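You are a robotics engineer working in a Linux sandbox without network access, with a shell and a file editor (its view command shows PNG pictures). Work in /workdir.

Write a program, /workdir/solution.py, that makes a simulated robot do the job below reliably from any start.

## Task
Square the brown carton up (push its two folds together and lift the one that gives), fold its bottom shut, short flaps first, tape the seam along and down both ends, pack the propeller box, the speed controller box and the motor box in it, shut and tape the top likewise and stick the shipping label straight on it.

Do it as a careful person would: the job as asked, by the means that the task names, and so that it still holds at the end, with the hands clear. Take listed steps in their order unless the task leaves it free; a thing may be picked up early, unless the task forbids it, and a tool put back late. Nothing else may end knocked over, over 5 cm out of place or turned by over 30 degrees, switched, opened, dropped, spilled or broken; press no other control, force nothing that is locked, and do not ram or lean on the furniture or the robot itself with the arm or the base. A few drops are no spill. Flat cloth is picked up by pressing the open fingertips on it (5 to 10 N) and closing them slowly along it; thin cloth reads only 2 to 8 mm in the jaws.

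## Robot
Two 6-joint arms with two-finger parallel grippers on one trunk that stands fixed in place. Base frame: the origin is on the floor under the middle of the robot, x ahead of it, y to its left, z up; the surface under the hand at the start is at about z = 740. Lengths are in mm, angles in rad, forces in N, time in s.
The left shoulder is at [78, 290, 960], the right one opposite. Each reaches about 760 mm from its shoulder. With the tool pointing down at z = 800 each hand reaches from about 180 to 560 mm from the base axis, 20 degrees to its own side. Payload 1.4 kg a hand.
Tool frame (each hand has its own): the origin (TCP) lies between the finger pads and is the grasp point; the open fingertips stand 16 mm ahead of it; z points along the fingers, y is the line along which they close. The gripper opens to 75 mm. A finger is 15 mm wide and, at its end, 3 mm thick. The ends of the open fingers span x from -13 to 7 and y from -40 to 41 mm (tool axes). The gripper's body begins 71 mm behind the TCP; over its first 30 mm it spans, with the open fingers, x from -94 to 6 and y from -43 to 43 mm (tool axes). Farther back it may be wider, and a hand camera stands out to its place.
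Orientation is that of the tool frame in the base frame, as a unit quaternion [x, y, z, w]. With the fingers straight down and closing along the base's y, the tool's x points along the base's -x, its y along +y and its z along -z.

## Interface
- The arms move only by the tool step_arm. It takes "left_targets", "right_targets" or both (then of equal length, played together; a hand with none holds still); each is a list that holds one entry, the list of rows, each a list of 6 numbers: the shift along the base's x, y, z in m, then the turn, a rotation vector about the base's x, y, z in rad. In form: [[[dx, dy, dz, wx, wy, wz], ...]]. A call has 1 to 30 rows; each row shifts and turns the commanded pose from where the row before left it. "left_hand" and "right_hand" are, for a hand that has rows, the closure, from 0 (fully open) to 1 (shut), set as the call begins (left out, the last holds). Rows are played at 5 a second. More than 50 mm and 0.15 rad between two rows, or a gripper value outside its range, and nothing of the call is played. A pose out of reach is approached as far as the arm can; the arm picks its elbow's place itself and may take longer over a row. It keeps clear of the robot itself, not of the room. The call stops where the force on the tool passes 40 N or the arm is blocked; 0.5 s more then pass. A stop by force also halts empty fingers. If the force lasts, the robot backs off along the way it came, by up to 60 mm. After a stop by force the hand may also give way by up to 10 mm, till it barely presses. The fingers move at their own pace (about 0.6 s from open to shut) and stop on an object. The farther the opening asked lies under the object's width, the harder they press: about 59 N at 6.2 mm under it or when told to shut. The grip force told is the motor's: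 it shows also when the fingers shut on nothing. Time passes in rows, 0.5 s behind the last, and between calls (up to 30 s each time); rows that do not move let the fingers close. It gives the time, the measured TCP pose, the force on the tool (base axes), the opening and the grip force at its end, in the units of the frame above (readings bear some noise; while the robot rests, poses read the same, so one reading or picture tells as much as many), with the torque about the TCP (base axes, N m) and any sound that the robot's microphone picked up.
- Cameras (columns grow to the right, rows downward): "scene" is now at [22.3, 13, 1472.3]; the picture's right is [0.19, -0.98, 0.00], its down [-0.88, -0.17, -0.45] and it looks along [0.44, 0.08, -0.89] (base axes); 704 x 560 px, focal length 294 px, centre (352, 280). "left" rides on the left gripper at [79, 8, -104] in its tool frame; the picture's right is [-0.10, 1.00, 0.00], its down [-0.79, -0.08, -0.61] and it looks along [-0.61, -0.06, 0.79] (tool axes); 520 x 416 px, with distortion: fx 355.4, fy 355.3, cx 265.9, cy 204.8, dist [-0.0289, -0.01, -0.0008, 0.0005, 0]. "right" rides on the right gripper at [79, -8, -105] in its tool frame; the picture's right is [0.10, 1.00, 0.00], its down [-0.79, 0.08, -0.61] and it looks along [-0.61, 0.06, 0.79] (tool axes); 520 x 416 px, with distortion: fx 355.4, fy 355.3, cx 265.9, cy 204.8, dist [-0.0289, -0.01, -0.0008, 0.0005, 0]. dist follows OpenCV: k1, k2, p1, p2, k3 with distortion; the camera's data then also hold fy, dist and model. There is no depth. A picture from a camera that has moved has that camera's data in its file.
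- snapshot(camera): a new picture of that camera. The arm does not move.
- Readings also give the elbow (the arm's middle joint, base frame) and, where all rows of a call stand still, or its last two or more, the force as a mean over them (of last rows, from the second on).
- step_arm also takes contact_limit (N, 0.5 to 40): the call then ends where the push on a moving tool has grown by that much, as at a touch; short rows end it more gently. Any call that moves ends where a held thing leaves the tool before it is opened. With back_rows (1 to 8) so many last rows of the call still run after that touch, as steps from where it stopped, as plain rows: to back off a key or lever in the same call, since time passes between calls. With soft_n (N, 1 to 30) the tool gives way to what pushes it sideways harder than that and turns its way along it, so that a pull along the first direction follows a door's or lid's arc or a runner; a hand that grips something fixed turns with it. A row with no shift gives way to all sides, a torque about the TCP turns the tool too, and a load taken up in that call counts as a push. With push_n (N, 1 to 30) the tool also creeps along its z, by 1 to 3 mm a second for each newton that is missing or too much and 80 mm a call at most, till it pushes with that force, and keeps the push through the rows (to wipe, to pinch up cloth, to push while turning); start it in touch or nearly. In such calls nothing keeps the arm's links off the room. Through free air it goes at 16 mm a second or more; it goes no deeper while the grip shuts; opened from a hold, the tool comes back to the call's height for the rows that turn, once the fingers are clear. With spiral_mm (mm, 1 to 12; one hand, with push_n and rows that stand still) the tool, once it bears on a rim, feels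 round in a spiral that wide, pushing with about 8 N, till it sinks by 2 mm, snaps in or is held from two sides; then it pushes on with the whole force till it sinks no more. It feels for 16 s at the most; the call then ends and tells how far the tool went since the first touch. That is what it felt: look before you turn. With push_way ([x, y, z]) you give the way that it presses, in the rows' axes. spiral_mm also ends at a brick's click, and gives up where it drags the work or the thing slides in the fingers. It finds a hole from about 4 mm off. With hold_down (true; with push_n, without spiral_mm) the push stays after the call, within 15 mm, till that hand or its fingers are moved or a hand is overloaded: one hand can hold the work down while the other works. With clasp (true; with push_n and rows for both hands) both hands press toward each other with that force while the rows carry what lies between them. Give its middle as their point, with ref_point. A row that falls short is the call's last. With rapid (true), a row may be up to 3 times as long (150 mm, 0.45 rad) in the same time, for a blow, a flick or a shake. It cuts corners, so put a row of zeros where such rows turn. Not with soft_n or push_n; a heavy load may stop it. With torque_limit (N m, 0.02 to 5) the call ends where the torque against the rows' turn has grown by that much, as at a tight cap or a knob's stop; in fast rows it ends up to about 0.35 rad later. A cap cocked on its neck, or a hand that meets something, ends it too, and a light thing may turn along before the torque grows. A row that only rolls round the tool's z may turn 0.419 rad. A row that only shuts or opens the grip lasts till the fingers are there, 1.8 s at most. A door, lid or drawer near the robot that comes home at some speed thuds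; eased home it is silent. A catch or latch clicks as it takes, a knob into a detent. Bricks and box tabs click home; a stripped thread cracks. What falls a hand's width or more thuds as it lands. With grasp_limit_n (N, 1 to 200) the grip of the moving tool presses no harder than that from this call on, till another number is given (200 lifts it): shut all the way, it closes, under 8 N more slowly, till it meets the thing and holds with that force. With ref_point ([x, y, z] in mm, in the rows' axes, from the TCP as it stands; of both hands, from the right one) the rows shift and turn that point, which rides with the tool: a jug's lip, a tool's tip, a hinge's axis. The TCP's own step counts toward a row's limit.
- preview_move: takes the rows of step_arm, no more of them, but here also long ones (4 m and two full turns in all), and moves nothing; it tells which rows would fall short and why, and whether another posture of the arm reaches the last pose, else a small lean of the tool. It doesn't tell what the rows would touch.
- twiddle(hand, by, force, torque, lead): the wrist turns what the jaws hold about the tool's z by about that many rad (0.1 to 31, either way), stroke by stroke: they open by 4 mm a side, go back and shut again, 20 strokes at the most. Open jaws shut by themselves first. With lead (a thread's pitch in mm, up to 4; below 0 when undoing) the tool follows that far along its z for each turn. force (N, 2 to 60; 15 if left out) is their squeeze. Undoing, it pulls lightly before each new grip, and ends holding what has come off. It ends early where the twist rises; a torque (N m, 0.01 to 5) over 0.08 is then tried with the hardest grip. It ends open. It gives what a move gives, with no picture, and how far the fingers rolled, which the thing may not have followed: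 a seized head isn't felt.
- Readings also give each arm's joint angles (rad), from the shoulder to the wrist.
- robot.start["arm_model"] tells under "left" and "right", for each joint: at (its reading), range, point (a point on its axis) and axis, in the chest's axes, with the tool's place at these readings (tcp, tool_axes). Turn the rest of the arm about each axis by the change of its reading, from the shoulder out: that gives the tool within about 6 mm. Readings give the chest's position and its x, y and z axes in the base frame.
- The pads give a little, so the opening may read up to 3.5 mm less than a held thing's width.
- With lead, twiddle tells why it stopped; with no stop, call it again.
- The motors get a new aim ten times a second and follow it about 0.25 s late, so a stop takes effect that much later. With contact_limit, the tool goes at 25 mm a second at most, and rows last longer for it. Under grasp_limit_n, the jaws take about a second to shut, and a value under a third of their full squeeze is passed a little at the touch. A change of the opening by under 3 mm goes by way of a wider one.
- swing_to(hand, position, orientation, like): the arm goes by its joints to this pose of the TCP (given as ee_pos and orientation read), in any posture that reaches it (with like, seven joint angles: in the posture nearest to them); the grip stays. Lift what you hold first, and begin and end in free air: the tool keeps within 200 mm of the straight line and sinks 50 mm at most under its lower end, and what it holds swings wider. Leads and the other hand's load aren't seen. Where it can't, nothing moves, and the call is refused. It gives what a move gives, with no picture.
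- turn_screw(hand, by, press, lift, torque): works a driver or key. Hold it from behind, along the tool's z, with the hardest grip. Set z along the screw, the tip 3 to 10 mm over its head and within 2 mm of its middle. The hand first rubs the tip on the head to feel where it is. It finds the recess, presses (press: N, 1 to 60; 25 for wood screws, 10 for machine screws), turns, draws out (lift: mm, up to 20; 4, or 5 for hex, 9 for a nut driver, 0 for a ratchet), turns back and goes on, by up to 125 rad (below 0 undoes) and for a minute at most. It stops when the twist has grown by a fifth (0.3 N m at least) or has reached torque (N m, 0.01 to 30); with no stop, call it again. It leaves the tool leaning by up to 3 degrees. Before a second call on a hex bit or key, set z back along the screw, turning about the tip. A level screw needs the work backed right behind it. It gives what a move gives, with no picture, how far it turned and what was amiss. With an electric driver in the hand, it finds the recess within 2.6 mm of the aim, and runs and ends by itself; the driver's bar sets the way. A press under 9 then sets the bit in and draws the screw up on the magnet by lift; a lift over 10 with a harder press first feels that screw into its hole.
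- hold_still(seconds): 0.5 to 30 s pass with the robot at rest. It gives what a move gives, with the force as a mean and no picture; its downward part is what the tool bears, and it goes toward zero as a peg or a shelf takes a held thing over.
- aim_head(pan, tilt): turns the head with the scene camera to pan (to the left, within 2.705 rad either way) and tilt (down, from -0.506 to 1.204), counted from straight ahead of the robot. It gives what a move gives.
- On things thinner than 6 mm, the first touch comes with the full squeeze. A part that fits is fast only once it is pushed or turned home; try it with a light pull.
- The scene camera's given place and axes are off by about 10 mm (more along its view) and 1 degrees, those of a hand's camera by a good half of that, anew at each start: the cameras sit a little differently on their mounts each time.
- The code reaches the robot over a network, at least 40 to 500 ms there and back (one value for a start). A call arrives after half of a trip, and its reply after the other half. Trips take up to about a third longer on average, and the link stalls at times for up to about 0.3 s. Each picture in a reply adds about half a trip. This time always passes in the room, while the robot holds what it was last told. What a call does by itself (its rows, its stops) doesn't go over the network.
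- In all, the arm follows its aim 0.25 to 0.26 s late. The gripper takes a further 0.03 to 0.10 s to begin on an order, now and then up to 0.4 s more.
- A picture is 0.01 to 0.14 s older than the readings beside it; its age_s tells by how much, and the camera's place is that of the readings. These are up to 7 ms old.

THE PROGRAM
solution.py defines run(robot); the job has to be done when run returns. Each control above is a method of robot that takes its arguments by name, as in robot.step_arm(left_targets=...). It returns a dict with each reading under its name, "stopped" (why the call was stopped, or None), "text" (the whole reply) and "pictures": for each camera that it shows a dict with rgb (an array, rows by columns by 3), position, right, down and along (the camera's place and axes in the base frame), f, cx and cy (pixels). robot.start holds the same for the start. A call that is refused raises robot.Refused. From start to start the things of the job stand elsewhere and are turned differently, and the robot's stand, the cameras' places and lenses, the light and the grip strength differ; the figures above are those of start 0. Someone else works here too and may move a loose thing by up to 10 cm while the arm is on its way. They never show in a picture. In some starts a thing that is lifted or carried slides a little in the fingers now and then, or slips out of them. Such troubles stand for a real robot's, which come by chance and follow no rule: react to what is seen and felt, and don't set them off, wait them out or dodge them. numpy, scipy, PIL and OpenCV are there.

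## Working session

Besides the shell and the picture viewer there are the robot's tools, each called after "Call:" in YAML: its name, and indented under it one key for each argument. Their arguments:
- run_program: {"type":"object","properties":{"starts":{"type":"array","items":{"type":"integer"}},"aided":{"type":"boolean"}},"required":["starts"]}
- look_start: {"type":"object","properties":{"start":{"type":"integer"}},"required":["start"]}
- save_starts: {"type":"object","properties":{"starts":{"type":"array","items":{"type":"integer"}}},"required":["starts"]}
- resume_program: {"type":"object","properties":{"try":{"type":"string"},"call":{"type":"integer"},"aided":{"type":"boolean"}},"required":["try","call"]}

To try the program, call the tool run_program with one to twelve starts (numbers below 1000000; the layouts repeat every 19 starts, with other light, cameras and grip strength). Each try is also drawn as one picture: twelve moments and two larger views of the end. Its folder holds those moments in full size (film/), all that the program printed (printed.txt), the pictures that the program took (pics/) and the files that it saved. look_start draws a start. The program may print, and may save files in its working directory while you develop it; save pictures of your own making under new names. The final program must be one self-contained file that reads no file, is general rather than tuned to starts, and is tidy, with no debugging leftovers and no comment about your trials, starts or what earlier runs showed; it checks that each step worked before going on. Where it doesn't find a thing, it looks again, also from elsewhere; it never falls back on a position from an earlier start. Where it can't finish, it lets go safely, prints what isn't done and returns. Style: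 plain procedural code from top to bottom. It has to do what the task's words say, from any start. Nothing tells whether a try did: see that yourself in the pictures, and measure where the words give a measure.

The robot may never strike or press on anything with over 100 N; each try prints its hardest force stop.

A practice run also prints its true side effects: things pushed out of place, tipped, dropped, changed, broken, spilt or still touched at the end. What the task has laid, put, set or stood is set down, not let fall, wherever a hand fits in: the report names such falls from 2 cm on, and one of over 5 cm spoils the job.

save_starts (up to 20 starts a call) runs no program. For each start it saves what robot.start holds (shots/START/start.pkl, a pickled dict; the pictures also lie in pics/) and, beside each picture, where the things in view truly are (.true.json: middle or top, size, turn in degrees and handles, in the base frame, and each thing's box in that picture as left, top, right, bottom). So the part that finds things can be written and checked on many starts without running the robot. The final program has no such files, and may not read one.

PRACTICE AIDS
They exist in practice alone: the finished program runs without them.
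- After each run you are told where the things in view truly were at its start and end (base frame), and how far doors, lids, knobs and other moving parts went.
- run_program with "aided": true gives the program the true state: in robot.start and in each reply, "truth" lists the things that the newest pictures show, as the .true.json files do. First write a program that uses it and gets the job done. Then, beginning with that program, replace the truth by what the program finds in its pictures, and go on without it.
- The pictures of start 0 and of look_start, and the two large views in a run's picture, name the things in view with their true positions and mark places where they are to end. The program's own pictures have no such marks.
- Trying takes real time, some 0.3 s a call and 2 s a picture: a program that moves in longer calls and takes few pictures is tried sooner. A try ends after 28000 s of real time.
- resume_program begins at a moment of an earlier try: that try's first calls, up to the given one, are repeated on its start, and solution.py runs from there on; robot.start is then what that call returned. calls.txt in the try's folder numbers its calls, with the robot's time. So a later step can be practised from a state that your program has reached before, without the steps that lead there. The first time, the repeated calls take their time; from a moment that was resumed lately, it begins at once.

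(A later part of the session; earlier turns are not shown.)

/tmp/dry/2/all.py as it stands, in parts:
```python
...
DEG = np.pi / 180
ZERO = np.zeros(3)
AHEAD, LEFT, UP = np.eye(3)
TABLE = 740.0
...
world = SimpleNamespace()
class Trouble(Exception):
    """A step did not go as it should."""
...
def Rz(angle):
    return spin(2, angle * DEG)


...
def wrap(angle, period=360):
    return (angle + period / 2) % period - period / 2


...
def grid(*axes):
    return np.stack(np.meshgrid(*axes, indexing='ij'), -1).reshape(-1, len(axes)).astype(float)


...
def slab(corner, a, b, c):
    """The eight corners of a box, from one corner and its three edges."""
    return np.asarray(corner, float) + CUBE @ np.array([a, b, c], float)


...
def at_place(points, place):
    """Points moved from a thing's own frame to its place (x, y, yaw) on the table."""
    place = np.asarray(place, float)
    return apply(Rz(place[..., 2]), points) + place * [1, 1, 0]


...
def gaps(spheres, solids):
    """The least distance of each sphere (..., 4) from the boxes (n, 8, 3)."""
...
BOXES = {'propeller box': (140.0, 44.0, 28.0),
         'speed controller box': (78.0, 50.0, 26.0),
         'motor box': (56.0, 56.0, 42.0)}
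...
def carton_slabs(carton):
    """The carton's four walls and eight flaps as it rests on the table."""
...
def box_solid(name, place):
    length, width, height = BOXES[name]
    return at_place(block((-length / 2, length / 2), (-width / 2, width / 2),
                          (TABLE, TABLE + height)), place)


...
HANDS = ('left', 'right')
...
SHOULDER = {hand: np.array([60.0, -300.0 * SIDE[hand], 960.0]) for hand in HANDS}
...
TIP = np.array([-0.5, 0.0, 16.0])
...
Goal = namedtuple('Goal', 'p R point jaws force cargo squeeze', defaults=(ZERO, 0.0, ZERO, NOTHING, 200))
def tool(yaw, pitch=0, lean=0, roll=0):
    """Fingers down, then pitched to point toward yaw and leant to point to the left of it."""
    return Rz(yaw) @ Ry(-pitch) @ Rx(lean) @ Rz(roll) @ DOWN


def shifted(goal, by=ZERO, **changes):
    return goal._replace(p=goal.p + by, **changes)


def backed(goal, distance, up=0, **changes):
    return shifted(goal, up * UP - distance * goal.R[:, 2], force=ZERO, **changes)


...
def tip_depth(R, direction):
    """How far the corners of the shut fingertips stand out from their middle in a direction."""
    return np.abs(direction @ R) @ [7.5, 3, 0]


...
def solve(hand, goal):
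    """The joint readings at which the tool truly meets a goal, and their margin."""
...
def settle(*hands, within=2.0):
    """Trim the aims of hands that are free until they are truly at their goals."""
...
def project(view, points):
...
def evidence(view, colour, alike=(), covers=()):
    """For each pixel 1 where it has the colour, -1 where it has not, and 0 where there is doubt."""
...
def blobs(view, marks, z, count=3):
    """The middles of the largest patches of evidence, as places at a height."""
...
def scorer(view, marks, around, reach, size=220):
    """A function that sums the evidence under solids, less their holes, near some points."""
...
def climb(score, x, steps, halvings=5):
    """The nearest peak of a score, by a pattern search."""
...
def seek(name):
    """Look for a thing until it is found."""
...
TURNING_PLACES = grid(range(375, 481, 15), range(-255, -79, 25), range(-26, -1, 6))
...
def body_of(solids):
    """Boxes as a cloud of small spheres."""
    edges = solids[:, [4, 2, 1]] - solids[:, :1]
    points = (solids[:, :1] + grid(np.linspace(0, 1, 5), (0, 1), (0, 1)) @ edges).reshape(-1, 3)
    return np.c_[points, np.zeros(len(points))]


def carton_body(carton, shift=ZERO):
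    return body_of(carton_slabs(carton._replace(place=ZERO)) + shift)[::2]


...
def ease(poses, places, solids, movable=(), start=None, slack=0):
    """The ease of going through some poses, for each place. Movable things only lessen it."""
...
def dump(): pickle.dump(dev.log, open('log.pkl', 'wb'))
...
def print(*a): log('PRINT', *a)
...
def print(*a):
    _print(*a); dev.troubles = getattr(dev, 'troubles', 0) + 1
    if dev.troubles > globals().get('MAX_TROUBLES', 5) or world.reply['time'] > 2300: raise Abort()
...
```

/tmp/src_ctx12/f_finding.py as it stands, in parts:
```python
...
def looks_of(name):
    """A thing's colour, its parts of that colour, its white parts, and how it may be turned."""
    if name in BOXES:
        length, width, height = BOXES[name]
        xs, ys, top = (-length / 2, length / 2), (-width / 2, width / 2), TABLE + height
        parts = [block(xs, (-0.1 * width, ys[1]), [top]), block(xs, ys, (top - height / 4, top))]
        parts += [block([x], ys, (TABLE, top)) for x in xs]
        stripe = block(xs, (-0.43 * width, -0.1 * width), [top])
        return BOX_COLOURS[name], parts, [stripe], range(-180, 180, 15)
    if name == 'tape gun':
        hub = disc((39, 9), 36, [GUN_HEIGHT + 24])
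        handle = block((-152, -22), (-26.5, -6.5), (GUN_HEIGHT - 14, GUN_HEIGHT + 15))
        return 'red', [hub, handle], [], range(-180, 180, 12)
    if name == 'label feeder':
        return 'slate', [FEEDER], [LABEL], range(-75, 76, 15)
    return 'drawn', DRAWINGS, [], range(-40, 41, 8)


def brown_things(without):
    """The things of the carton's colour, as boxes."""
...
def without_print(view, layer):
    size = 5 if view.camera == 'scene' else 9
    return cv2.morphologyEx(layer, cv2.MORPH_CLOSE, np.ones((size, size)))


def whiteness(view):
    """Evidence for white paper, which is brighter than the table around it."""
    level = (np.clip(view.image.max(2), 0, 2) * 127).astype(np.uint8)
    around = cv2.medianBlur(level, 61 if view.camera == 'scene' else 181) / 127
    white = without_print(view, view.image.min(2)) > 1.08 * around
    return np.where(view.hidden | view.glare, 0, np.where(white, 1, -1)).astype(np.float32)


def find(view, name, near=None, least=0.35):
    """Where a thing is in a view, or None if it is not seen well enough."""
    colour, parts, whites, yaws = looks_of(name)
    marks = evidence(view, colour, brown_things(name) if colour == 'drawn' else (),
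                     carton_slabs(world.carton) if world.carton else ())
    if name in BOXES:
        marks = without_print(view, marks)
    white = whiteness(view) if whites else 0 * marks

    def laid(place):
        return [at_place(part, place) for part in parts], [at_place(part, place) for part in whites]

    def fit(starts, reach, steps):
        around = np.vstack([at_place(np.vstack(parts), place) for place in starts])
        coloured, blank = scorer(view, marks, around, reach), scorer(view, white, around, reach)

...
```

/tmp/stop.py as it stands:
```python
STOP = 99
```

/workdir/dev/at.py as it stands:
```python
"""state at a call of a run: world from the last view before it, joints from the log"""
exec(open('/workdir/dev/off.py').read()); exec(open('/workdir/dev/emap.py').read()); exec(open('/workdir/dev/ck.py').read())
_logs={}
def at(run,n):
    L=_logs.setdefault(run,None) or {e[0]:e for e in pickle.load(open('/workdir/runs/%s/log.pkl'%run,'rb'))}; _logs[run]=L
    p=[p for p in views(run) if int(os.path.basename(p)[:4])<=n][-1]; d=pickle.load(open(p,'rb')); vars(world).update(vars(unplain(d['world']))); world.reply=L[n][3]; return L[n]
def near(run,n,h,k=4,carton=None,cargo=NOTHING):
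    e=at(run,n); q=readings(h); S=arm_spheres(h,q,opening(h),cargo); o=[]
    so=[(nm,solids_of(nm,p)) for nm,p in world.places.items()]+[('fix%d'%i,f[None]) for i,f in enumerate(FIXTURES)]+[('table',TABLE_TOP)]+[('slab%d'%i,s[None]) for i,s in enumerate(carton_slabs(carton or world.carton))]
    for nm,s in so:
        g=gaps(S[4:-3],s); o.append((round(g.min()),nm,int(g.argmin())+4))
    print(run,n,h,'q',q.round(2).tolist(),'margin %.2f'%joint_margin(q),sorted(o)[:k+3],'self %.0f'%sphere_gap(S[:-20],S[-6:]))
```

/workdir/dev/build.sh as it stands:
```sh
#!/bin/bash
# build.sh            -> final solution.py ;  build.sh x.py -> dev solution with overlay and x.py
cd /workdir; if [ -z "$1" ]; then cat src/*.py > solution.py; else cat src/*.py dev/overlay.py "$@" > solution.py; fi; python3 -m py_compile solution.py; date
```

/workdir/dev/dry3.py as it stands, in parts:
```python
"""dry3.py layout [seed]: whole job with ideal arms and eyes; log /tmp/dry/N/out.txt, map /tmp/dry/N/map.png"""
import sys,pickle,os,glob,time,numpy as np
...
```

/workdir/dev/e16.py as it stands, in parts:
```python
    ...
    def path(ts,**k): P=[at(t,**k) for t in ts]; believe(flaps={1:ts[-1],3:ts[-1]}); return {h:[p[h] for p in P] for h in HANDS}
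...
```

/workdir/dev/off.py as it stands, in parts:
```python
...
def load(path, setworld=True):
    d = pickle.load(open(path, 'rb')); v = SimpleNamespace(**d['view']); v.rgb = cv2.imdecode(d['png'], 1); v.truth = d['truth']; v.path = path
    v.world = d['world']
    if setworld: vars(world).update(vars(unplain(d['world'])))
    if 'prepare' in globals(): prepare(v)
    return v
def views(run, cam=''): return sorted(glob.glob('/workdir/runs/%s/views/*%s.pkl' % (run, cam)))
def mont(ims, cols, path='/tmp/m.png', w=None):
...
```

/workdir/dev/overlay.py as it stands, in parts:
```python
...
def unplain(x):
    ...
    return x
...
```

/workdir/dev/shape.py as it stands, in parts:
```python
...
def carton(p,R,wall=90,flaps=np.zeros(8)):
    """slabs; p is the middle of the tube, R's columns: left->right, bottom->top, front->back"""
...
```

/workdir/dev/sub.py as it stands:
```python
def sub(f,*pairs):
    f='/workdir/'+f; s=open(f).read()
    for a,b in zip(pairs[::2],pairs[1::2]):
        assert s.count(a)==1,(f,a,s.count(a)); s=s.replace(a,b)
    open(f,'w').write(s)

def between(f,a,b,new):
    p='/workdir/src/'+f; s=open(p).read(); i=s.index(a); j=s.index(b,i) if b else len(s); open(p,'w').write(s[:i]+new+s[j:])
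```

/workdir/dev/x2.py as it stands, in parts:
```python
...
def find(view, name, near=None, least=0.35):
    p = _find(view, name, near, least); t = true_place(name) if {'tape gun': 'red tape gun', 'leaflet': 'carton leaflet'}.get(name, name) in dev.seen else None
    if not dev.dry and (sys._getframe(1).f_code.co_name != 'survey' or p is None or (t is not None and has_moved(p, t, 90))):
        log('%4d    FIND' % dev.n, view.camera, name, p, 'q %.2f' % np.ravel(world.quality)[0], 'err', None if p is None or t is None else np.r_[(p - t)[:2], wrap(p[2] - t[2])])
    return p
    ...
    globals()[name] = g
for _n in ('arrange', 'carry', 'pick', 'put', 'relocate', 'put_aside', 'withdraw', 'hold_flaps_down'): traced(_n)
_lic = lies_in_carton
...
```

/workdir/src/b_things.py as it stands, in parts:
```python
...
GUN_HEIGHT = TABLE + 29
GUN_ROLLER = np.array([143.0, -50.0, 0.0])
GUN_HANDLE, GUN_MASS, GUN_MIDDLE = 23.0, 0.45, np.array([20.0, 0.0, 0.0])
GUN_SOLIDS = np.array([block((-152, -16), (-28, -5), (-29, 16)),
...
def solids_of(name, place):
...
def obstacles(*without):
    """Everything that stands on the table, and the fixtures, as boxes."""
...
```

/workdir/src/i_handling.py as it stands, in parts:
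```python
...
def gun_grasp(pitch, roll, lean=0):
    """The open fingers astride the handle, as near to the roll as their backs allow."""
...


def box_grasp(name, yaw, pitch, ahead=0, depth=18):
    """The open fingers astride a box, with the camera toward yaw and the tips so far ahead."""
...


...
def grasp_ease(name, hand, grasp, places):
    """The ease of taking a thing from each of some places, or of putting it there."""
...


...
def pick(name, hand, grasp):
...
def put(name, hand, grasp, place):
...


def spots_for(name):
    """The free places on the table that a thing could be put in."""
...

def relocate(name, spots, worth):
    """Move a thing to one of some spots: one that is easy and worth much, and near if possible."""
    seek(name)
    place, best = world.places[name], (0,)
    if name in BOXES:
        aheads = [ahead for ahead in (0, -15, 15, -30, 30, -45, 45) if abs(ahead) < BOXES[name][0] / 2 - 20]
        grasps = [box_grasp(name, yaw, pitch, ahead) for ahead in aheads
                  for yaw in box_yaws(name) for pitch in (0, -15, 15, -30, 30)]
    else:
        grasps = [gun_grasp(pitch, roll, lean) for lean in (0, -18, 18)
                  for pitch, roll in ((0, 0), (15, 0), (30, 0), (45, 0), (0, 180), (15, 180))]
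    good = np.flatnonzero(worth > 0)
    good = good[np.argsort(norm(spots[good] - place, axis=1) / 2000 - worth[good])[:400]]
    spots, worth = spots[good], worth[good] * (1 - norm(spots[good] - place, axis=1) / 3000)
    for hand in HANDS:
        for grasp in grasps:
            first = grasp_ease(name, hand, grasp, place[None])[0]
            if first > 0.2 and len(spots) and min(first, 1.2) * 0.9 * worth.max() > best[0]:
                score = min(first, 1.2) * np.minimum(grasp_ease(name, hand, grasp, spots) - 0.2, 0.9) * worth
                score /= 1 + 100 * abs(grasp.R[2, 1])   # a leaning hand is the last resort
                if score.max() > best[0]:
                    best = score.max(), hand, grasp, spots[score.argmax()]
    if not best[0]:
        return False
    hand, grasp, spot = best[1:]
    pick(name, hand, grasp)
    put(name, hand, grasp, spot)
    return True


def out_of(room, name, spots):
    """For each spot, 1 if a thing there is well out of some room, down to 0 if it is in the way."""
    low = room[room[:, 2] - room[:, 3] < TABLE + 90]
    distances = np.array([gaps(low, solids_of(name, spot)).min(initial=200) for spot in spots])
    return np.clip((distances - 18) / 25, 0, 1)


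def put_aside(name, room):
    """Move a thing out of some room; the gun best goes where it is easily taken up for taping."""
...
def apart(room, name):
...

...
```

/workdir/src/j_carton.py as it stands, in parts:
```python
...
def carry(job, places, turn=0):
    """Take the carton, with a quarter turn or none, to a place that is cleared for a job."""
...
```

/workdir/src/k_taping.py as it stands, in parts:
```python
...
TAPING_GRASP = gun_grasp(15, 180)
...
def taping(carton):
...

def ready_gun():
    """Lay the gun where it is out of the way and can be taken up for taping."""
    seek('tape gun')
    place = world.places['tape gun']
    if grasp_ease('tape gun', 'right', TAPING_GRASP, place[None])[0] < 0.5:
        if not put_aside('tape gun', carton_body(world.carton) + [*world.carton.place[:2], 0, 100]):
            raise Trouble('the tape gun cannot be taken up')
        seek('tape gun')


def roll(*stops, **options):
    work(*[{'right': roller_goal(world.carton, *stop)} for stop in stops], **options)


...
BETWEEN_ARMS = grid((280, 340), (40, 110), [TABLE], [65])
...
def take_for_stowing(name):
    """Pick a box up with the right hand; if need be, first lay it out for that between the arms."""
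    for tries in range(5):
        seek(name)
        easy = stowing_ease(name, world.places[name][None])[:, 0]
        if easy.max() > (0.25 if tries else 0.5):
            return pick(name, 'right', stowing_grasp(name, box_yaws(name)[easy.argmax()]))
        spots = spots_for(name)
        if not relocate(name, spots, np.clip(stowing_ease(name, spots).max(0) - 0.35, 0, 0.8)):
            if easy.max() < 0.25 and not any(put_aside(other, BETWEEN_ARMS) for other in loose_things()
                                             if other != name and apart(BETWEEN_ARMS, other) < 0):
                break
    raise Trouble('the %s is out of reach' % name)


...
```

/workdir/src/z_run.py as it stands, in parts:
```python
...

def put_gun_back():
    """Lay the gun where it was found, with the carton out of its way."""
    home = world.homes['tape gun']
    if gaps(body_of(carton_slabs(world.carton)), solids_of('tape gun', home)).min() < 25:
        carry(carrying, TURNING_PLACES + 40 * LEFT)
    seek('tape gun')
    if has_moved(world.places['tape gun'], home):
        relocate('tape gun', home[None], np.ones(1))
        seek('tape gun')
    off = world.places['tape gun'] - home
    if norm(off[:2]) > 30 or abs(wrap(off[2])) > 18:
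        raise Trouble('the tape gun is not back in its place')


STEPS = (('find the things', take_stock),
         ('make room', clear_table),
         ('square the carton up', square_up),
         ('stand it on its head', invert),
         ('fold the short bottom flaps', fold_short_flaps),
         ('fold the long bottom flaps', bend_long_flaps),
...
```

View /tmp/m.png

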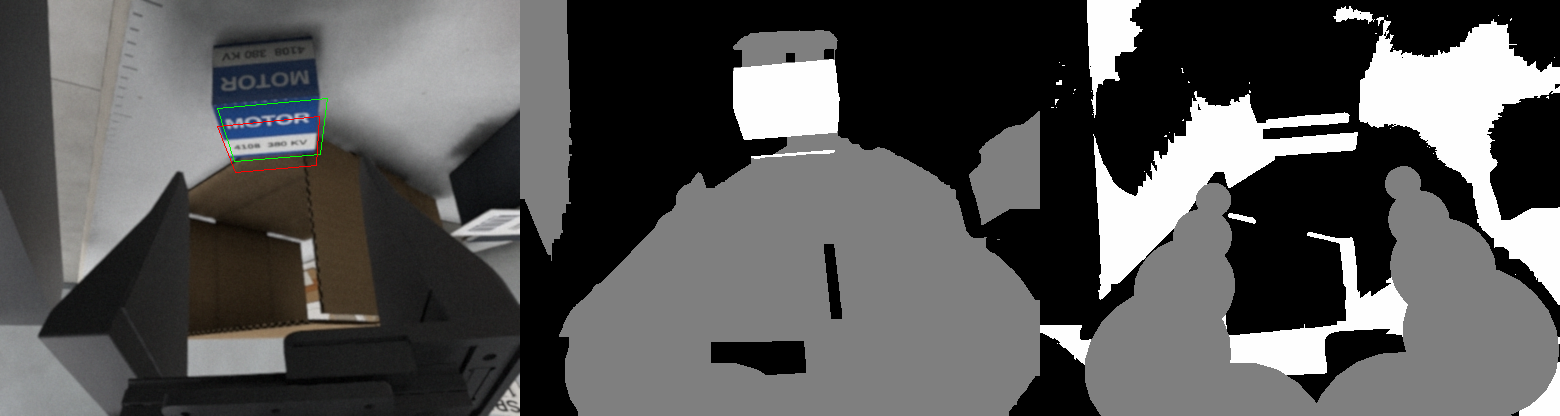

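```bash
cd /workdir; cat dev/off.py | head -40; cat > /tmp/t.py <<'EOF'
exec(open('/workdir/dev/at.py').read())
import glob,re,sys
src=open('/workdir/src/f_finding.py').read()
def variant(*pairs):
    s=src
    for a,b in zip(pairs[::2],pairs[1::2]): assert a in s; s=s.replace(a,b)
    g=dict(globals()); exec(s,g); return g['find']
f0=variant(); f1=variant("carton_slabs(world.carton) if world.carton else ())","carton_slabs(world.carton) if world.carton and view.camera == 'scene' else ())")
rows=[]
for d in sorted(glob.glob('/workdir/runs/05[013]*')):
    run=os.path.basename(d); last={}
    for l in open(d+'/out.txt'):
        m=re.match(r' *(\d+) +FIND (\w+) (.*? box|tape gun) (\[.*?\]|None) q .* err (.*)',l)
        if not m: continue
        n,cam,name=int(m[1]),m[2],m[3]
        if cam=='scene':
            if m[5].startswith('['): last[name]=np.array(m[5].strip('[]').split(),float)
            continue
        ps=glob.glob(d+'/views/%04d_%s.pkl'%(n,cam))
        if not ps: continue
        r=load(ps[0]); v=r[0] if isinstance(r,tuple) else r
        t=pickle.load(open(ps[0],'rb'))['truth'].get({'tape gun':'red tape gun'}.get(name,name))
        if not t or name not in world.places or name not in last: continue
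        T=np.r_[t['centre'][:2],t['yaw']]+last[name]*[1,1,0]
        o=[]
        for f in (f0,f1):
            p=f(v,name,world.places[name],least=0.3); per=90 if name[0]=='m' else 180 if name in BOXES else 360
            o.append((999,99) if p is None else (norm((p-T)[:2]),abs(wrap(p[2]-T[2],per))))
        rows.append((run,n,name,*o))
e=np.array([[r[3][0],r[3][1],r[4][0],r[4][1]] for r in rows]); print(len(rows),np.median(e,0),np.percentile(e,90,axis=0))
for r in rows:
    if max(r[3][0],r[4][0])>7 or max(r[3][1],r[4][1])>4: print(*r[:3],np.round(r[3]),np.round(r[4]))
EOF
time python3 /tmp/t.py
```

```text
"""offline: exec src + overlay in this namespace, load dumped views"""
import glob, os, sys, pickle
os.makedirs('/tmp/off', exist_ok=True); os.chdir('/tmp/off')
exec(compile(''.join(open(f).read() for f in sorted(glob.glob('/workdir/src/*.py')) + ['/workdir/dev/overlay.py']), 'src', 'exec'))
def load(path, setworld=True):
    d = pickle.load(open(path, 'rb')); v = SimpleNamespace(**d['view']); v.rgb = cv2.imdecode(d['png'], 1); v.truth = d['truth']; v.path = path
    v.world = d['world']
    if setworld: vars(world).update(vars(unplain(d['world'])))
    if 'prepare' in globals(): prepare(v)
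    return v
def views(run, cam=''): return sorted(glob.glob('/workdir/runs/%s/views/*%s.pkl' % (run, cam)))
def mont(ims, cols, path='/tmp/m.png', w=None):
    if w: ims = [cv2.resize(i, (w, int(w * i.shape[0] / i.shape[1])), interpolation=cv2.INTER_AREA if w < i.shape[1] else cv2.INTER_CUBIC) for i in ims]
    H, W = max(i.shape[0] for i in ims), max(i.shape[1] for i in ims); out = np.zeros((H * -(-len(ims) // cols), W * cols, 3), np.uint8)
    for k, i in enumerate(ims): out[k // cols * H:k // cols * H + i.shape[0], k % cols * W:k % cols * W + i.shape[1]] = i
    cv2.imwrite(path, out[..., ::-1])
S8 = (1, 2, 4, 6, 9, 12, 14, 18)
def calibrated(s):
    """views of run 042 with their calibrated cameras, moved into the true frame"""
    E = pickle.load(open('/workdir/dev/cal042.pkl', 'rb'))[s]; vs = [load(p) for p in views('042_start%d' % s)]
    L = {e[0]: e for e in pickle.load(open('/workdir/runs/042_start%d/log.pkl' % s, 'rb'))}; dev.truth = {}
    c = np.r_[E['true'][:2], 0]; R = Rz(-E['carton'][2])
    for v in vs:
        if v.camera != 'scene': v.q = v.q - BACKLASH * L[v.n][4][v.camera][2]
        place_view(v, E[v.camera]); v.p = c + R @ (v.p - c - E['carton'] * [1, 1, 0]); v.R = R @ v.R; dev.truth.update(v.truth)
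    return vs
def ortho(v, place, z, half, k=3, R=None):
    g = np.stack(np.meshgrid(np.arange(-half[0] * k, half[0] * k), -np.arange(-half[1] * k, half[1] * k)), -1) / k
    P = np.dstack([g, 0 * g[..., 0]]); P = at_place((P if R is None else P @ R.T) + np.array(z if np.ndim(z) else [0, 0, z]), place)
    return cv2.remap(v.rgb, project(v, P).astype(np.float32), None, cv2.INTER_CUBIC)
def ticks(im, k, step=10):
    im = im.copy(); h, w = im.shape[:2]
    for t in range(-300, 301, step):
        c = (255, 255, 0) if t % 50 == 0 else (0, 255, 255); l = 14 if t % 50 == 0 else 7
        for y in (0, h // 2 - l // 2, h - l): cv2.line(im, (int(w // 2 + t * k), y), (int(w // 2 + t * k), y + l), c)
        for x in (0, w // 2 - l // 2, w - l): cv2.line(im, (x, int(h // 2 + t * k)), (x + l, int(h // 2 + t * k)), c)
    return im
185 [4.  0.8 4.  0.8] [13.5  1.5 11.3  1.5]
050_start1 350 propeller box [8. 1.] [8. 1.]
050_start16 233 tape gun [9. 1.] [9. 1.]
050_start16 445 motor box [9. 1.] [9. 1.]
050_start8 72 tape gun [7. 1.] [7. 1.]
050_start8 213 tape gun [9. 0.] [9. 0.]
050_start8 326 propeller box [15.  0.] [15.  0.]
050_start8 508 tape gun [9. 1.] [9. 1.]
050_start8 590 tape gun [10.  1.] [10.  1.]
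051_start42 396 speed controller box [8. 6.] [8. 6.]
051_start44 491 motor box [7. 2.] [7. 2.]
051_start48 71 propeller box [14.  0.] [14.  0.]
051_start48 75 propeller box [13.  0.] [13.  0.]
051_start48 86 propeller box [16.  0.] [16.  0.]
051_start48 88 propeller box [9. 0.] [9. 0.]
051_start48 479 propeller box [18.  1.] [18.  1.]
051_start48 481 propeller box [19.  0.] [19.  0.]
051_start51 330 tape gun [8. 1.] [8. 1.]
051_start54 328 propeller box [23.  1.] [23.  1.]
051_start54 330 propeller box [23.  1.] [23.  1.]
051_start54 407 motor box [9. 0.] [9. 0.]
051_start57 403 speed controller box [9. 4.] [9. 4.]
051_start57 417 speed controller box [22.  1.] [22.  1.]
051_start57 419 speed controller box [23.  2.] [23.  2.]
051_start57 431 speed controller box [24.  1.] [24.  1.]
051_start57 435 speed controller box [23.  1.] [23.  1.]
051_start57 446 speed controller box [22.  1.] [22.  1.]
051_start57 448 speed controller box [23.  1.] [23.  1.]
051_start57 460 speed controller box [23.  1.] [23.  1.]
053_start42 369 propeller box [11.  4.] [15. 12.]
053_start42 371 propeller box [12.  1.] [12.  1.]
053_start44 72 tape gun [11.  1.] [11.  1.]
053_start44 132 tape gun [8. 0.] [8. 0.]
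053_start44 496 motor box [7. 1.] [7. 1.]
053_start47 203 motor box [15.  2.] [5. 0.]
053_start47 214 motor box [14.  3.] [5. 0.]
053_start47 225 motor box [13.  2.] [5. 1.]
053_start47 236 motor box [14.  2.] [5. 1.]
053_start48 71 propeller box [14.  0.] [14.  0.]
053_start48 75 propeller box [18.  0.] [18.  0.]
053_start48 86 propeller box [10.  0.] [10.  0.]
real	1m16.599s
user	1m16.723s
sys	0m0.411s
```

```bash
cd /workdir; cat > /tmp/e.py <<'EOF'
exec(open('/workdir/dev/sub.py').read())
sub('src/f_finding.py',"carton_slabs(world.carton) if world.carton else ())","carton_slabs(world.carton) if world.carton and view.camera == 'scene' else ())")
EOF
python3 /tmp/e.py; cat > /tmp/t.py <<'EOF'
exec(open('/workdir/dev/at.py').read())
ims=[]
for run,n,name in (('051_start57',417,'speed controller box'),('051_start54',328,'propeller box'),('053_start48',75,'propeller box'),('051_start48',479,'propeller box'),('053_start42',369,'propeller box'),('050_start8',326,'propeller box')):
    v=load([p for p in views(run) if int(os.path.basename(p)[:4])==n][0]); near_=world.places[name]; pl=find(v,name,near_,least=0.3); t=v.truth[name]; print(run,n,near_,pl,'%.2f'%world.quality,t['centre'],t['yaw'])
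    im=v.rgb.copy()
    for P,c in ((near_,(0,255,0)),(pl,(255,0,0))):
        uv=project(v,box_solid(name,P))[1::2]; cv2.polylines(im,[cv2.convexHull(uv.astype(np.int32))],True,c,1)
    ims.append(im)
mont(ims,3)
EOF
python3 /tmp/t.py; grep -h "FIND.*speed" runs/051_start57/out.txt | tail -12 | cut -c1-130
```

```text
051_start57 417 [290.1 170.6  39. ] [ 284.6  191.7 -142.1] 0.32 [292.0, 175.0, 753.0] 39.0
051_start54 328 [ 381.1  172.9 -154.5] [ 358.7  168.1 -154.8] 0.92 [390.0, 176.0, 754.0] -154.0
053_start48 75 [377.6  11.2 -86.6] [377.6  -8.  -86.6] 0.75 [369.0, 12.0, 754.0] -87.0
051_start48 479 [ 512.9 -150.1   98.9] [ 495.1 -148.6  -80.8] 0.68 [486.0, -153.0, 754.0] -80.0
053_start42 369 [ 545. -200.   80.] [ 550.5 -193.9   90.5] 0.46 [538.0, -205.0, 754.0] 79.0
050_start8 326 [ 416.1  167.6 -102.5] [ 416.1  182.3 -102. ] 0.50 [415.0, 168.0, 754.0] -102.0
 419    FIND right speed controller box [ 276.4  189.2 -142.5] q 0.44 err [-15.6  14.2 178.5]
 429    FIND scene speed controller box [290.  170.5  39. ] q 0.59 err [-2.  -4.5  0. ]
 431    FIND right speed controller box [ 288.7  194.9 -141.8] q 0.39 err [ -3.3  19.9 179.2]
 433    FIND right speed controller box [288.4 172.9  38.6] q 0.55 err [-3.6 -2.1 -0.4]
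 435    FIND right speed controller box [ 284.1  192.9 -142.4] q 0.36 err [ -7.9  17.9 178.6]
 444    FIND scene speed controller box [290.1 170.6  39. ] q 0.59 err [-1.9 -4.4  0. ]
 446    FIND right speed controller box [ 284.8  192.1 -142.1] q 0.36 err [ -7.2  17.1 178.9]
 448    FIND right speed controller box [ 277.6  189.7 -141.8] q 0.40 err [-14.4  14.7 179.2]
 458    FIND scene speed controller box [290.2 170.8  39. ] q 0.59 err [-2.8 -4.2  0. ]
 460    FIND right speed controller box [ 287.6  193.6 -141.9] q 0.39 err [ -5.4  18.6 179.1]
 462    FIND right speed controller box [288.5 173.3  38.8] q 0.52 err [-4.5 -1.7 -0.2]
 464    FIND right speed controller box [290.  173.3  39.4] q 0.34 err [-3.  -1.7  0.4]
```

View /tmp/m.png

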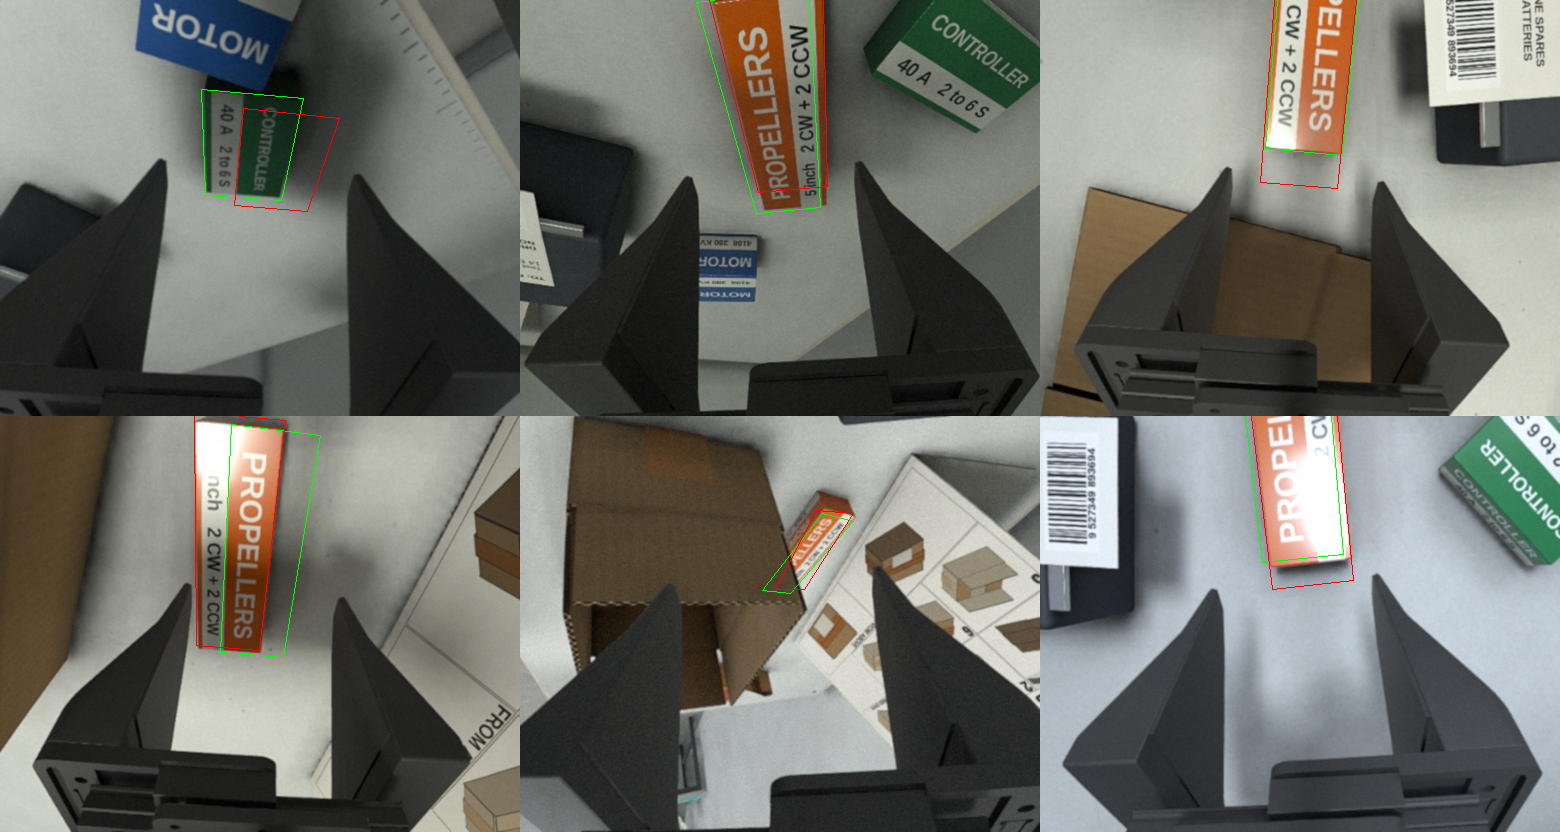

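```bash
cd /workdir; cat > /tmp/e.py <<'EOF'
exec(open('/workdir/dev/sub.py').read())
between('f_finding.py','def find(view, name','def shift_carton','''def find(view, name, near=None, least=0.35):
    """Where a thing is in a view, or None if it is not seen well enough; in doubt it has stayed near."""
    colour, parts, whites, yaws = looks_of(name)
    middle = np.r_[(ZERO if near is None else near)[:2], TABLE]
    covers = [slab for slab in (carton_slabs(world.carton) if world.carton else ())
              if view.camera == 'scene' or norm(slab.mean(0) - view.p) < norm(middle - view.p) - 30]
    marks = evidence(view, colour, brown_things(name) if colour == 'drawn' else (), covers)
    if name in BOXES:
        marks = without_print(view, marks)
    white = whiteness(view) if whites else 0 * marks

    def laid(place):
        return [at_place(part, place) for part in parts], [at_place(part, place) for part in whites]

    def area(place):
        solids, holes = laid(place)
        size = scorer(view, np.ones_like(marks), np.vstack(solids), 12)
        return size(solids, holes) + 0.25 * size(holes)

    def doubt(place):
        return 0 if near is None else pull * min(norm(place[:2] - near[:2]) / 25, 1)

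    def fit(starts, reach, steps):
        around = np.vstack([at_place(np.vstack(parts), place) for place in starts])
        coloured, blank = scorer(view, marks, around, reach), scorer(view, white, around, reach)

        def score(place):
            solids, holes = laid(place)
            return coloured(solids, holes) + (0.5 * blank(holes) if whites else 0) - doubt(place)
        return [climb(score, start, steps, 4) for start in sorted(starts, key=score)[-4:]]

    anchors = [part.mean(0) for part in parts]
    pull = 0 if near is None or view.camera == 'scene' else PULL * area(near)
    fits = [] if near is None else fit([near], 60, (12, 12, 6))
    for patches in zip(*[blobs(view, marks, anchor[2], 4 if name == 'leaflet' else 2) for anchor in anchors]):
        fits += fit([np.r_[middle - (Rz(yaw) @ anchor)[:2], yaw]
                     for middle, anchor in zip(patches, anchors) for yaw in yaws], 30, (6, 6, 6))
    if not fits:
        return None
    place, score = fit([max(fits, key=lambda found: found[1])[0]], 12, (2, 2, 1))[0]
    score += doubt(place)
    world.quality = score / max(area(place), 1)
    return np.r_[place[:2], wrap(place[2])] if score > max(least * area(place), 30) else None


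''')
EOF
python3 /tmp/e.py; cat > dev/evfind.py <<'EOF'
exec(open('/workdir/dev/at.py').read())
import glob,re,sys
src=open('/workdir/src/f_finding.py').read()
def variant(pull,*pairs):
    s=src
    for a,b in zip(pairs[::2],pairs[1::2]): assert a in s; s=s.replace(a,b)
    g=dict(globals()); g['PULL']=pull; exec(s,g); return g['find']
W=("white = whiteness(view) if whites else 0 * marks","white = np.maximum(whiteness(view), -0.3 if name in BOXES else -1) if whites else 0 * marks")
fs=[variant(0),variant(0.12),variant(0.25),variant(0.12,*W),variant(0.25,*W)]
rows=[]
ds=sorted(glob.glob('/workdir/runs/05[013]*'))[int(sys.argv[1])::2]
for d in ds:
    run=os.path.basename(d); M=[re.match(r' *(\d+) +FIND (\w+) (.*? box|tape gun) (\[.*?\]|None) q .* err (.*)',l) for l in open(d+'/out.txt')]; M=[m for m in M if m]
    E=[np.array(m[5].strip('[]').split(),float)[:2] for m in M if m[2]=='scene' and m[5].startswith('[') and int(m[1])>58 and 'box' in m[3]]
    if not E: continue
    off=np.r_[np.median(E,0),0]
    for m in M:
        n,cam,name=int(m[1]),m[2],m[3]
        ps=glob.glob(d+'/views/%04d_%s.pkl'%(n,cam))
        if cam=='scene' or not ps or n<58 or name=='tape gun': continue
        v=load(ps[0]); t=v.truth.get(name)
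        if not t or name not in world.places: continue
        T=np.r_[t['centre'][:2],t['yaw']]+off
        o=[]; per=90 if name[0]=='m' else 180
        for p in [world.places[name]]+[f(v,name,world.places[name],least=0.3) for f in fs]:
            o.append((999,99) if p is None else (norm((p-T)[:2]),abs(wrap(p[2]-T[2],per))))
        rows.append((run,n,name[:5],np.array(o)))
pickle.dump(rows,open('/tmp/rows%s.pkl'%sys.argv[1],'wb'))
EOF
python3 dev/evfind.py 0 & python3 dev/evfind.py 1; wait; cat > /tmp/t2.py <<'EOF'
import pickle,numpy as np
rows=pickle.load(open('/tmp/rows0.pkl','rb'))+pickle.load(open('/tmp/rows1.pkl','rb'))
e=np.array([r[3] for r in rows]); print(len(e),'\n',np.median(e,0).T.round(1),'\n',np.percentile(e,90,axis=0).T.round(1))
for r in rows:
    if r[3][:,0].max()>9 or r[3][:,1].max()>5: print(*r[:3],' '.join('%.0f/%.0f'%tuple(x) for x in r[3]))
EOF
python3 /tmp/t2.py
```

```text
117 
 [[1.6 5.4 4.5 4.3 4.1 3.7]
 [0.5 0.8 0.8 0.8 0.6 0.8]] 
 [[ 5.9 14.8  8.6 11.4  7.8  7.8]
 [ 1.6  1.5  1.7  1.8  1.4  1.5]]
053_start42 369 prope 4/1 9/4 8/5 6/5 8/5 6/4
053_start42 371 prope 9/4 10/1 9/2 10/1 9/1 10/1
053_start48 71 prope 0/0 14/0 1/0 1/0 1/0 1/0
053_start48 73 prope 14/0 2/0 14/0 14/1 13/1 14/1
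053_start48 75 prope 2/0 18/0 1/0 2/0 2/0 2/0
053_start48 86 prope 0/1 10/0 1/0 1/0 1/0 1/0
050_start8 326 prope 1/0 16/0 7/0 5/0 7/0 5/0
051_start42 396 speed 0/1 8/6 5/1 4/2 4/1 4/2
051_start48 71 prope 1/0 14/0 1/0 1/0 1/0 1/0
051_start48 73 prope 14/0 2/0 14/1 14/1 14/1 14/1
051_start48 75 prope 2/0 12/0 2/0 2/0 2/0 2/0
051_start48 86 prope 0/1 16/0 0/0 1/0 1/0 0/0
051_start48 88 prope 16/0 9/0 16/1 16/1 16/1 16/1
051_start48 479 prope 19/1 8/1 8/1 6/0 6/0 6/0
051_start54 328 prope 5/0 18/1 10/1 6/1 6/1 6/1
051_start54 330 prope 18/1 18/1 18/1 18/1 18/1 18/1
051_start57 417 speed 1/0 22/1 999/99 999/99 2/0 2/1
051_start57 419 speed 22/1 22/2 22/1 23/2 22/1 22/2
051_start57 431 speed 1/0 24/1 999/99 999/99 7/0 2/0
051_start57 433 speed 24/1 2/0 3/1 24/0 3/1 23/1
051_start57 435 speed 2/0 23/1 2/1 2/0 3/1 2/1
051_start57 446 speed 1/0 22/1 999/99 999/99 3/0 2/0
051_start57 448 speed 22/1 22/1 24/1 23/2 22/1 23/1
051_start57 460 speed 1/0 23/1 999/99 999/99 2/1 1/1
051_start57 462 speed 23/1 3/0 3/0 24/2 3/0 23/0
```

```bash
cd /workdir; cat > /tmp/e.py <<'EOF'
exec(open('/workdir/dev/sub.py').read())
sub('src/f_finding.py',
"""    middle = np.r_[(ZERO if near is None else near)[:2], TABLE]
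    covers = [slab for slab in (carton_slabs(world.carton) if world.carton else ())
              if view.camera == 'scene' or norm(slab.mean(0) - view.p) < norm(middle - view.p) - 30]
""","""    distance = np.inf if near is None or view.camera == 'scene' else norm(np.r_[near[:2], TABLE] - view.p)
    covers = [slab for slab in (carton_slabs(world.carton) if world.carton else ())
              if norm(slab.mean(0) - view.p) < distance - 30]
""",
"""    if name in BOXES:
        marks = without_print(view, marks)
    white = whiteness(view) if whites else 0 * marks
""","""    white = whiteness(view) if whites else 0 * marks
    if name in BOXES:
        marks, white = without_print(view, marks), np.maximum(white, -0.3)
""",
"return 0 if near is None else pull * min(norm(place[:2] - near[:2]) / 25, 1)","return pull and pull * min(norm(place[:2] - near[:2]) / 25, 1)",
"pull = 0 if near is None or view.camera == 'scene' else PULL * area(near)","pull = 0.18 * area(near) if distance < np.inf else 0")
between('i_handling.py','def relocate(name','def out_of(room','''def grasps_for(name):
    if name in BOXES:
        aheads = [ahead for ahead in (0, -15, 15, -30, 30, -45, 45) if abs(ahead) < BOXES[name][0] / 2 - 20]
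        return [box_grasp(name, yaw, pitch, ahead) for ahead in aheads
                for yaw in box_yaws(name) for pitch in (0, -15, 15, -30, 30)]
    return [gun_grasp(pitch, roll, lean) for lean in (0, -18, 18)
            for pitch, roll in ((0, 0), (15, 0), (30, 0), (45, 0), (0, 180), (15, 180))]


def relocate(name, spots, worth):
    """Move a thing to one of some spots: one that is easy and worth much, and near if possible."""
    seek(name)
    place, best = world.places[name], (0,)
    good = np.flatnonzero(worth > 0)
    good = good[np.argsort(norm(spots[good] - place, axis=1) / 2000 - worth[good])[:400]]
    spots, worth = spots[good], worth[good] * (1 - norm(spots[good] - place, axis=1) / 3000)
    for hand in HANDS:
        for grasp in grasps_for(name):
            first = grasp_ease(name, hand, grasp, place[None])[0]
            if first > 0.2 and len(spots) and min(first, 1.2) * 0.9 * worth.max() > best[0]:
                score = min(first, 1.2) * np.minimum(grasp_ease(name, hand, grasp, spots) - 0.2, 0.9) * worth
                score /= 1 + 100 * abs(grasp.R[2, 1])   # a leaning hand is the last resort
                if score.max() > best[0]:
                    best = score.max(), hand, grasp, spots[score.argmax()]
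    if not best[0]:
        return False
    hand, grasp, spot = best[1:]
    pick(name, hand, grasp)
    put(name, hand, grasp, spot)
    return True


def drag(name):
    """Draw a thing that cannot be grasped toward the robot, with the fingertips pressed on its top."""
    place, ways = world.places[name], []
    top = at_place([0, 0, TABLE + BOXES[name][2]] if name in BOXES else GUN_BUTT, place)
    for hand in HANDS:
        azimuth = np.arctan2(*(top - SHOULDER[hand])[1::-1]) / DEG
        for turn, pitch, roll in grid((0, -40, 40), (10, 25, 40, 55), (100, -100)):
            R, by = tool(azimuth, pitch, 0, roll), Rz(azimuth + turn) @ [-75, 0, 0]
            goal = Goal(top + Rz(azimuth) @ [6, 0, tip_depth(R, UP)], R, TIP, 0.0, -5 * UP)
            way = [backed(goal, 0, 50), backed(goal, 0), goal, shifted(goal, by), backed(shifted(goal, by), 0, 50)]
            easy = ease([{hand: goal} for goal in way], ZERO[None], obstacles(name), slack=4)[0]
            room = gaps(body_of(solids_of(name, place + by)), obstacles(name)).min()
            ways.append((min(easy, room / 15, 0.8) - (abs(turn) + pitch) / 1000, hand, way, by))
    easy, hand, way, by = max(ways, key=lambda found: found[0])
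    if easy < 0:
        raise Trouble('the %s is out of reach' % name)
    world.homes.setdefault(name, place)
    travel(**{hand: way[0]})
    settle(hand, within=3)
    move(step=6, rest=2, **{hand: way[1:]})
    world.places[name] = place + by


''')
sub('src/b_things.py',"GUN_HANDLE, GUN_MASS,","GUN_BUTT = np.array([-120.0, -16.5, GUN_HEIGHT + 15])\nGUN_HANDLE, GUN_MASS,")
between('k_taping.py','def ready_gun():','def roll(*stops','''def ready_gun():
    """Lay the gun where it is out of the way and can be taken up for taping."""
    for tries in range(6):
        seek('tape gun')
        easy = grasp_ease('tape gun', 'right', TAPING_GRASP, world.places['tape gun'][None])[0]
        if easy > (0.25 if tries else 0.5):
            return
        if not put_aside('tape gun', carton_body(world.carton) + [*world.carton.place[:2], 0, 100]) and easy <= 0.25:
            drag('tape gun')
    raise Trouble('the tape gun cannot be taken up')


''')
sub('src/k_taping.py',"""                                             if other != name and apart(BETWEEN_ARMS, other) < 0):
                break
""","""                                             if other != name and apart(BETWEEN_ARMS, other) < 0):
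                drag(name)
""","for tries in range(5):\n        seek(name)","for tries in range(7):\n        seek(name)")
between('z_run.py','def put_gun_back():','STEPS = ((','''def put_gun_back():
    """Lay the gun where it was found; if no one grasp does that, by way of another spot."""
    name, home = 'tape gun', world.homes['tape gun']
    if gaps(body_of(carton_slabs(world.carton)), solids_of(name, home)).min() < 25:
        carry(carrying, TURNING_PLACES + 40 * LEFT)
    for tries in range(6):
        seek(name)
        off = world.places[name] - home
        if max(norm(off[:2]) / 12, abs(wrap(off[2])) / 7) < (2 if tries else 1):
            return
        if not relocate(name, home[None], np.ones(1)):
            spots = spots_for(name)
            eases = np.array([grasp_ease(name, 'right', grasp, np.vstack([home, spots])) for grasp in grasps_for(name)])
            if not relocate(name, spots, np.clip(eases[eases[:, 0] > 0.2, 1:].max(0, initial=0) - 0.3, 0, 0.6)):
                drag(name)
    raise Trouble('the tape gun is not back in its place')


''')
sub('dev/overlay.py',"for _n in ('arrange',","for _n in ('drag', 'arrange',")
EOF
python3 /tmp/e.py; cat dev/b.sh dev/dall.sh; cat > /tmp/t.py <<'EOF'
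exec(open('/workdir/dev/at.py').read())
travel=lambda **k: sys.stdout.write('travel %s\n'%[(h,g.p.round(),g.R[:,2].round(2).tolist()) for h,g in k.items()]); settle=lambda *a,**k:0
move=lambda step,rest,**k: sys.stdout.write('move %s\n'%[(h,[(g.p.round(),round(float(solve(h,g)[1]),2)) for g in w]) for h,w in k.items()])
at('053_start48',280); world.places['tape gun']=np.array([627,-556,81.]); import time; t=time.time(); drag('tape gun'); sys.stdout.write('%s %.1f\n'%(world.places['tape gun'],time.time()-t))
vars(world).update(vars(unplain(pickle.load(open('/tmp/dry/14/world.pkl','rb')))))
drag('propeller box')
EOF
python3 /tmp/t.py
```

```text
#!/bin/bash
# b.sh STOP [extra.py] : dev build that stops before step STOP
echo "STOP = ${1:-99}" > /tmp/stop.py; /workdir/dev/build.sh /tmp/stop.py dev/x2.py $2
#!/bin/bash
# dall.sh seed layouts...
export OMP_NUM_THREADS=1 OPENBLAS_NUM_THREADS=1; seed=$1; shift; printf '%s\n' "$@" | xargs -P2 -I{} python3 /workdir/dev/dry3.py {} $seed 2>&1 | cut -c1-230
travel [('right', array([ 630., -680.,  837.]), [0.68, -0.46, -0.57])]
move [('right', [(array([ 630., -680.,  787.]), 0.39), (array([ 630., -680.,  787.]), 0.39), (array([ 555., -689.,  787.]), 0.33), (array([ 555., -689.,  837.]), 0.33)])]
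[ 552.4 -564.2   81. ] 0.3
travel [('left', array([501.,  66., 819.]), [0.15, -0.08, -0.98])]
move [('left', [(array([501.,  66., 769.]), 0.43), (array([501.,  66., 769.]), 0.43), (array([428.,  50., 769.]), 0.33), (array([428.,  50., 819.]), 0.32)])]Traceback (most recent call last):
  File "/tmp/e.py", line 113, in <module>
    sub('dev/overlay.py',"for _n in ('arrange',","for _n in ('drag', 'arrange',")
    ~~~^^^^^^^^^^^^^^^^^^^^^^^^^^^^^^^^^^^^^^^^^^^^^^^^^^^^^^^^^^^^^^^^^^^^^^^^^^
  File "<string>", line 4, in sub
AssertionError: ('/workdir/dev/overlay.py', "for _n in ('arrange',", 0)
```

```bash
cd /workdir; sed -i "s/for _n in ('arrange', /for _n in ('drag', 'arrange', /" dev/x2.py; grep -c "'drag'" dev/x2.py; grep -n "CHECKPOINT step 6" runs/053_start48/out.txt; dev/b.sh 7
```

```text
1
359:CHECKPOINT step 6 call 247
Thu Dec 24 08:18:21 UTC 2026
```

Call:
resume_program:
  try: "053_start48"
  call: 247
  aided: true

```text
start 48: the program ran to its end; ended at 1183 s after 201 calls; force stops 1, the hardest at 40 N; side effects: none; picture: runs/054_start48/film.png
truly, at the start (base frame, mm): brown carton middle [347.0, -216.0, 742.0], turned -97.0 degrees; propeller box middle [369.0, 12.0, 754.0], turned -87.0 degrees; brown carton inside top [305.0, -210.0, 813.0], turned -97.0 degrees; speed controller box middle [240.0, 165.0, 753.0], turned 73.0 degrees; motor box middle [291.0, 59.0, 761.0], turned 96.0 degrees; shipping label middle [466.0, 9.0, 815.0], turned -77.0 degrees; brown carton left wall middle [351.0, -181.0, 748.0], turned to 2.0 degrees (shut 90.0, open 0.0); brown carton left bottom flap middle [272.0, -171.0, 748.0], turned to 0.0 degrees (shut 90.0, open 0.0); brown carton front bottom flap middle [263.0,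 -205.0, 742.0], turned to 0.0 degrees (shut 90.0, open 0.0); brown carton back wall middle [329.0, -355.0, 751.0], turned to 178.0 degrees (shut 90.0, open 0.0); brown carton back bottom flap middle [245.0, -344.0, 751.0], turned to 0.0 degrees (shut 90.0, open 0.0); brown carton left top flap middle [430.0, -191.0, 748.0], turned to 0.0 degrees (shut 90.0, open 0.0); brown carton front top flap middle [430.0, -227.0, 742.0], turned to 0.0 degrees (shut 90.0, open 0.0); brown carton back top flap middle [412.0, -365.0, 751.0], turned to 0.0 degrees (shut 90.0, open 0.0); label feeder middle [498.0, 16.0, 777.0], turned -77.0 degrees; red tape gun middle [450.0, -567.0, 769.0], turned 3.0 degrees
truly, at the end (base frame, mm): brown carton middle [343.0, -215.0, 859.0], turned -54.0 degrees; propeller box middle [305.0, 232.0, 754.0], turned -58.0 degrees; brown carton inside top [401.0, -173.0, 901.0], turned -54.0 degrees; speed controller box middle [240.0, 165.0, 753.0], turned 73.0 degrees; motor box middle [291.0, 59.0, 761.0], turned 96.0 degrees; shipping label middle [466.0, 9.0, 815.0], turned -77.0 degrees; brown carton front bottom flap middle [372.0, -194.0, 907.0], turned to 90.3 degrees (shut 90.0, open 0.0); brown carton right bottom flap middle [443.0, -230.0, 903.0], turned to 89.9 degrees (shut 90.0, open 0.0); brown carton right wall middle [464.0, -259.0, 859.0], turned to 89.8 degrees (shut 90.0, open 0.0); brown carton front top flap middle [344.0, -215.0, 775.0], turned to 0.8 degrees (shut 90.0, open 0.0); brown carton back bottom flap middle [430.0, -152.0, 907.0], turned to 90.3 degrees (shut 90.0, open 0.0); brown carton right top flap middle [464.0, -259.0, 779.0], turned to -0.0 degrees (shut 90.0, open 0.0); brown carton left bottom flap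 middle [359.0, -116.0, 903.0], turned to 89.9 degrees (shut 90.0, open 0.0); red tape gun middle [524.0, -571.0, 769.0], turned 31.0 degrees; brown carton left wall middle [338.0, -87.0, 859.0], turned to 89.8 degrees (shut 90.0, open 0.0); brown carton left top flap middle [338.0, -87.0, 779.0], turned to 0.0 degrees (shut 90.0, open 0.0)
truly, parts that move: brown carton left wall turns from 90 (shut) to 0 (open) degrees: 2 at the start, 2 to 135 on the way, 89.8 at the end; brown carton left bottom flap turns from 90 (shut) to 0 (open) degrees: 0 at the start, 0 to 140.2 on the way, 89.9 at the end; brown carton front bottom flap turns from 90 (shut) to 0 (open) degrees: 0 at the start, 0 to 90.4 on the way, 90.3 at the end; brown carton back wall turns from 90 (shut) to 0 (open) degrees: 178 at the start, 45 to 178 on the way, 90.2 at the end; brown carton back bottom flap turns from 90 (shut) to 0 (open) degrees: 0 at the start, 0 to 90.3 on the way, 90.3 at the end; brown carton left top flap turns from 90 (shut) to 0 (open) degrees: 0 at the start, 0 to 0 on the way, 0 at the end; brown carton front top flap turns from 90 (shut) to 0 (open) degrees: 0 at the start, -0.4 to 1.9 on the way, 0.8 at the end; brown carton back top flap turns from 90 (shut) to 0 (open) degrees: 0 at the start, 0 to 2.7 on the way, 1.4 at the end
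```

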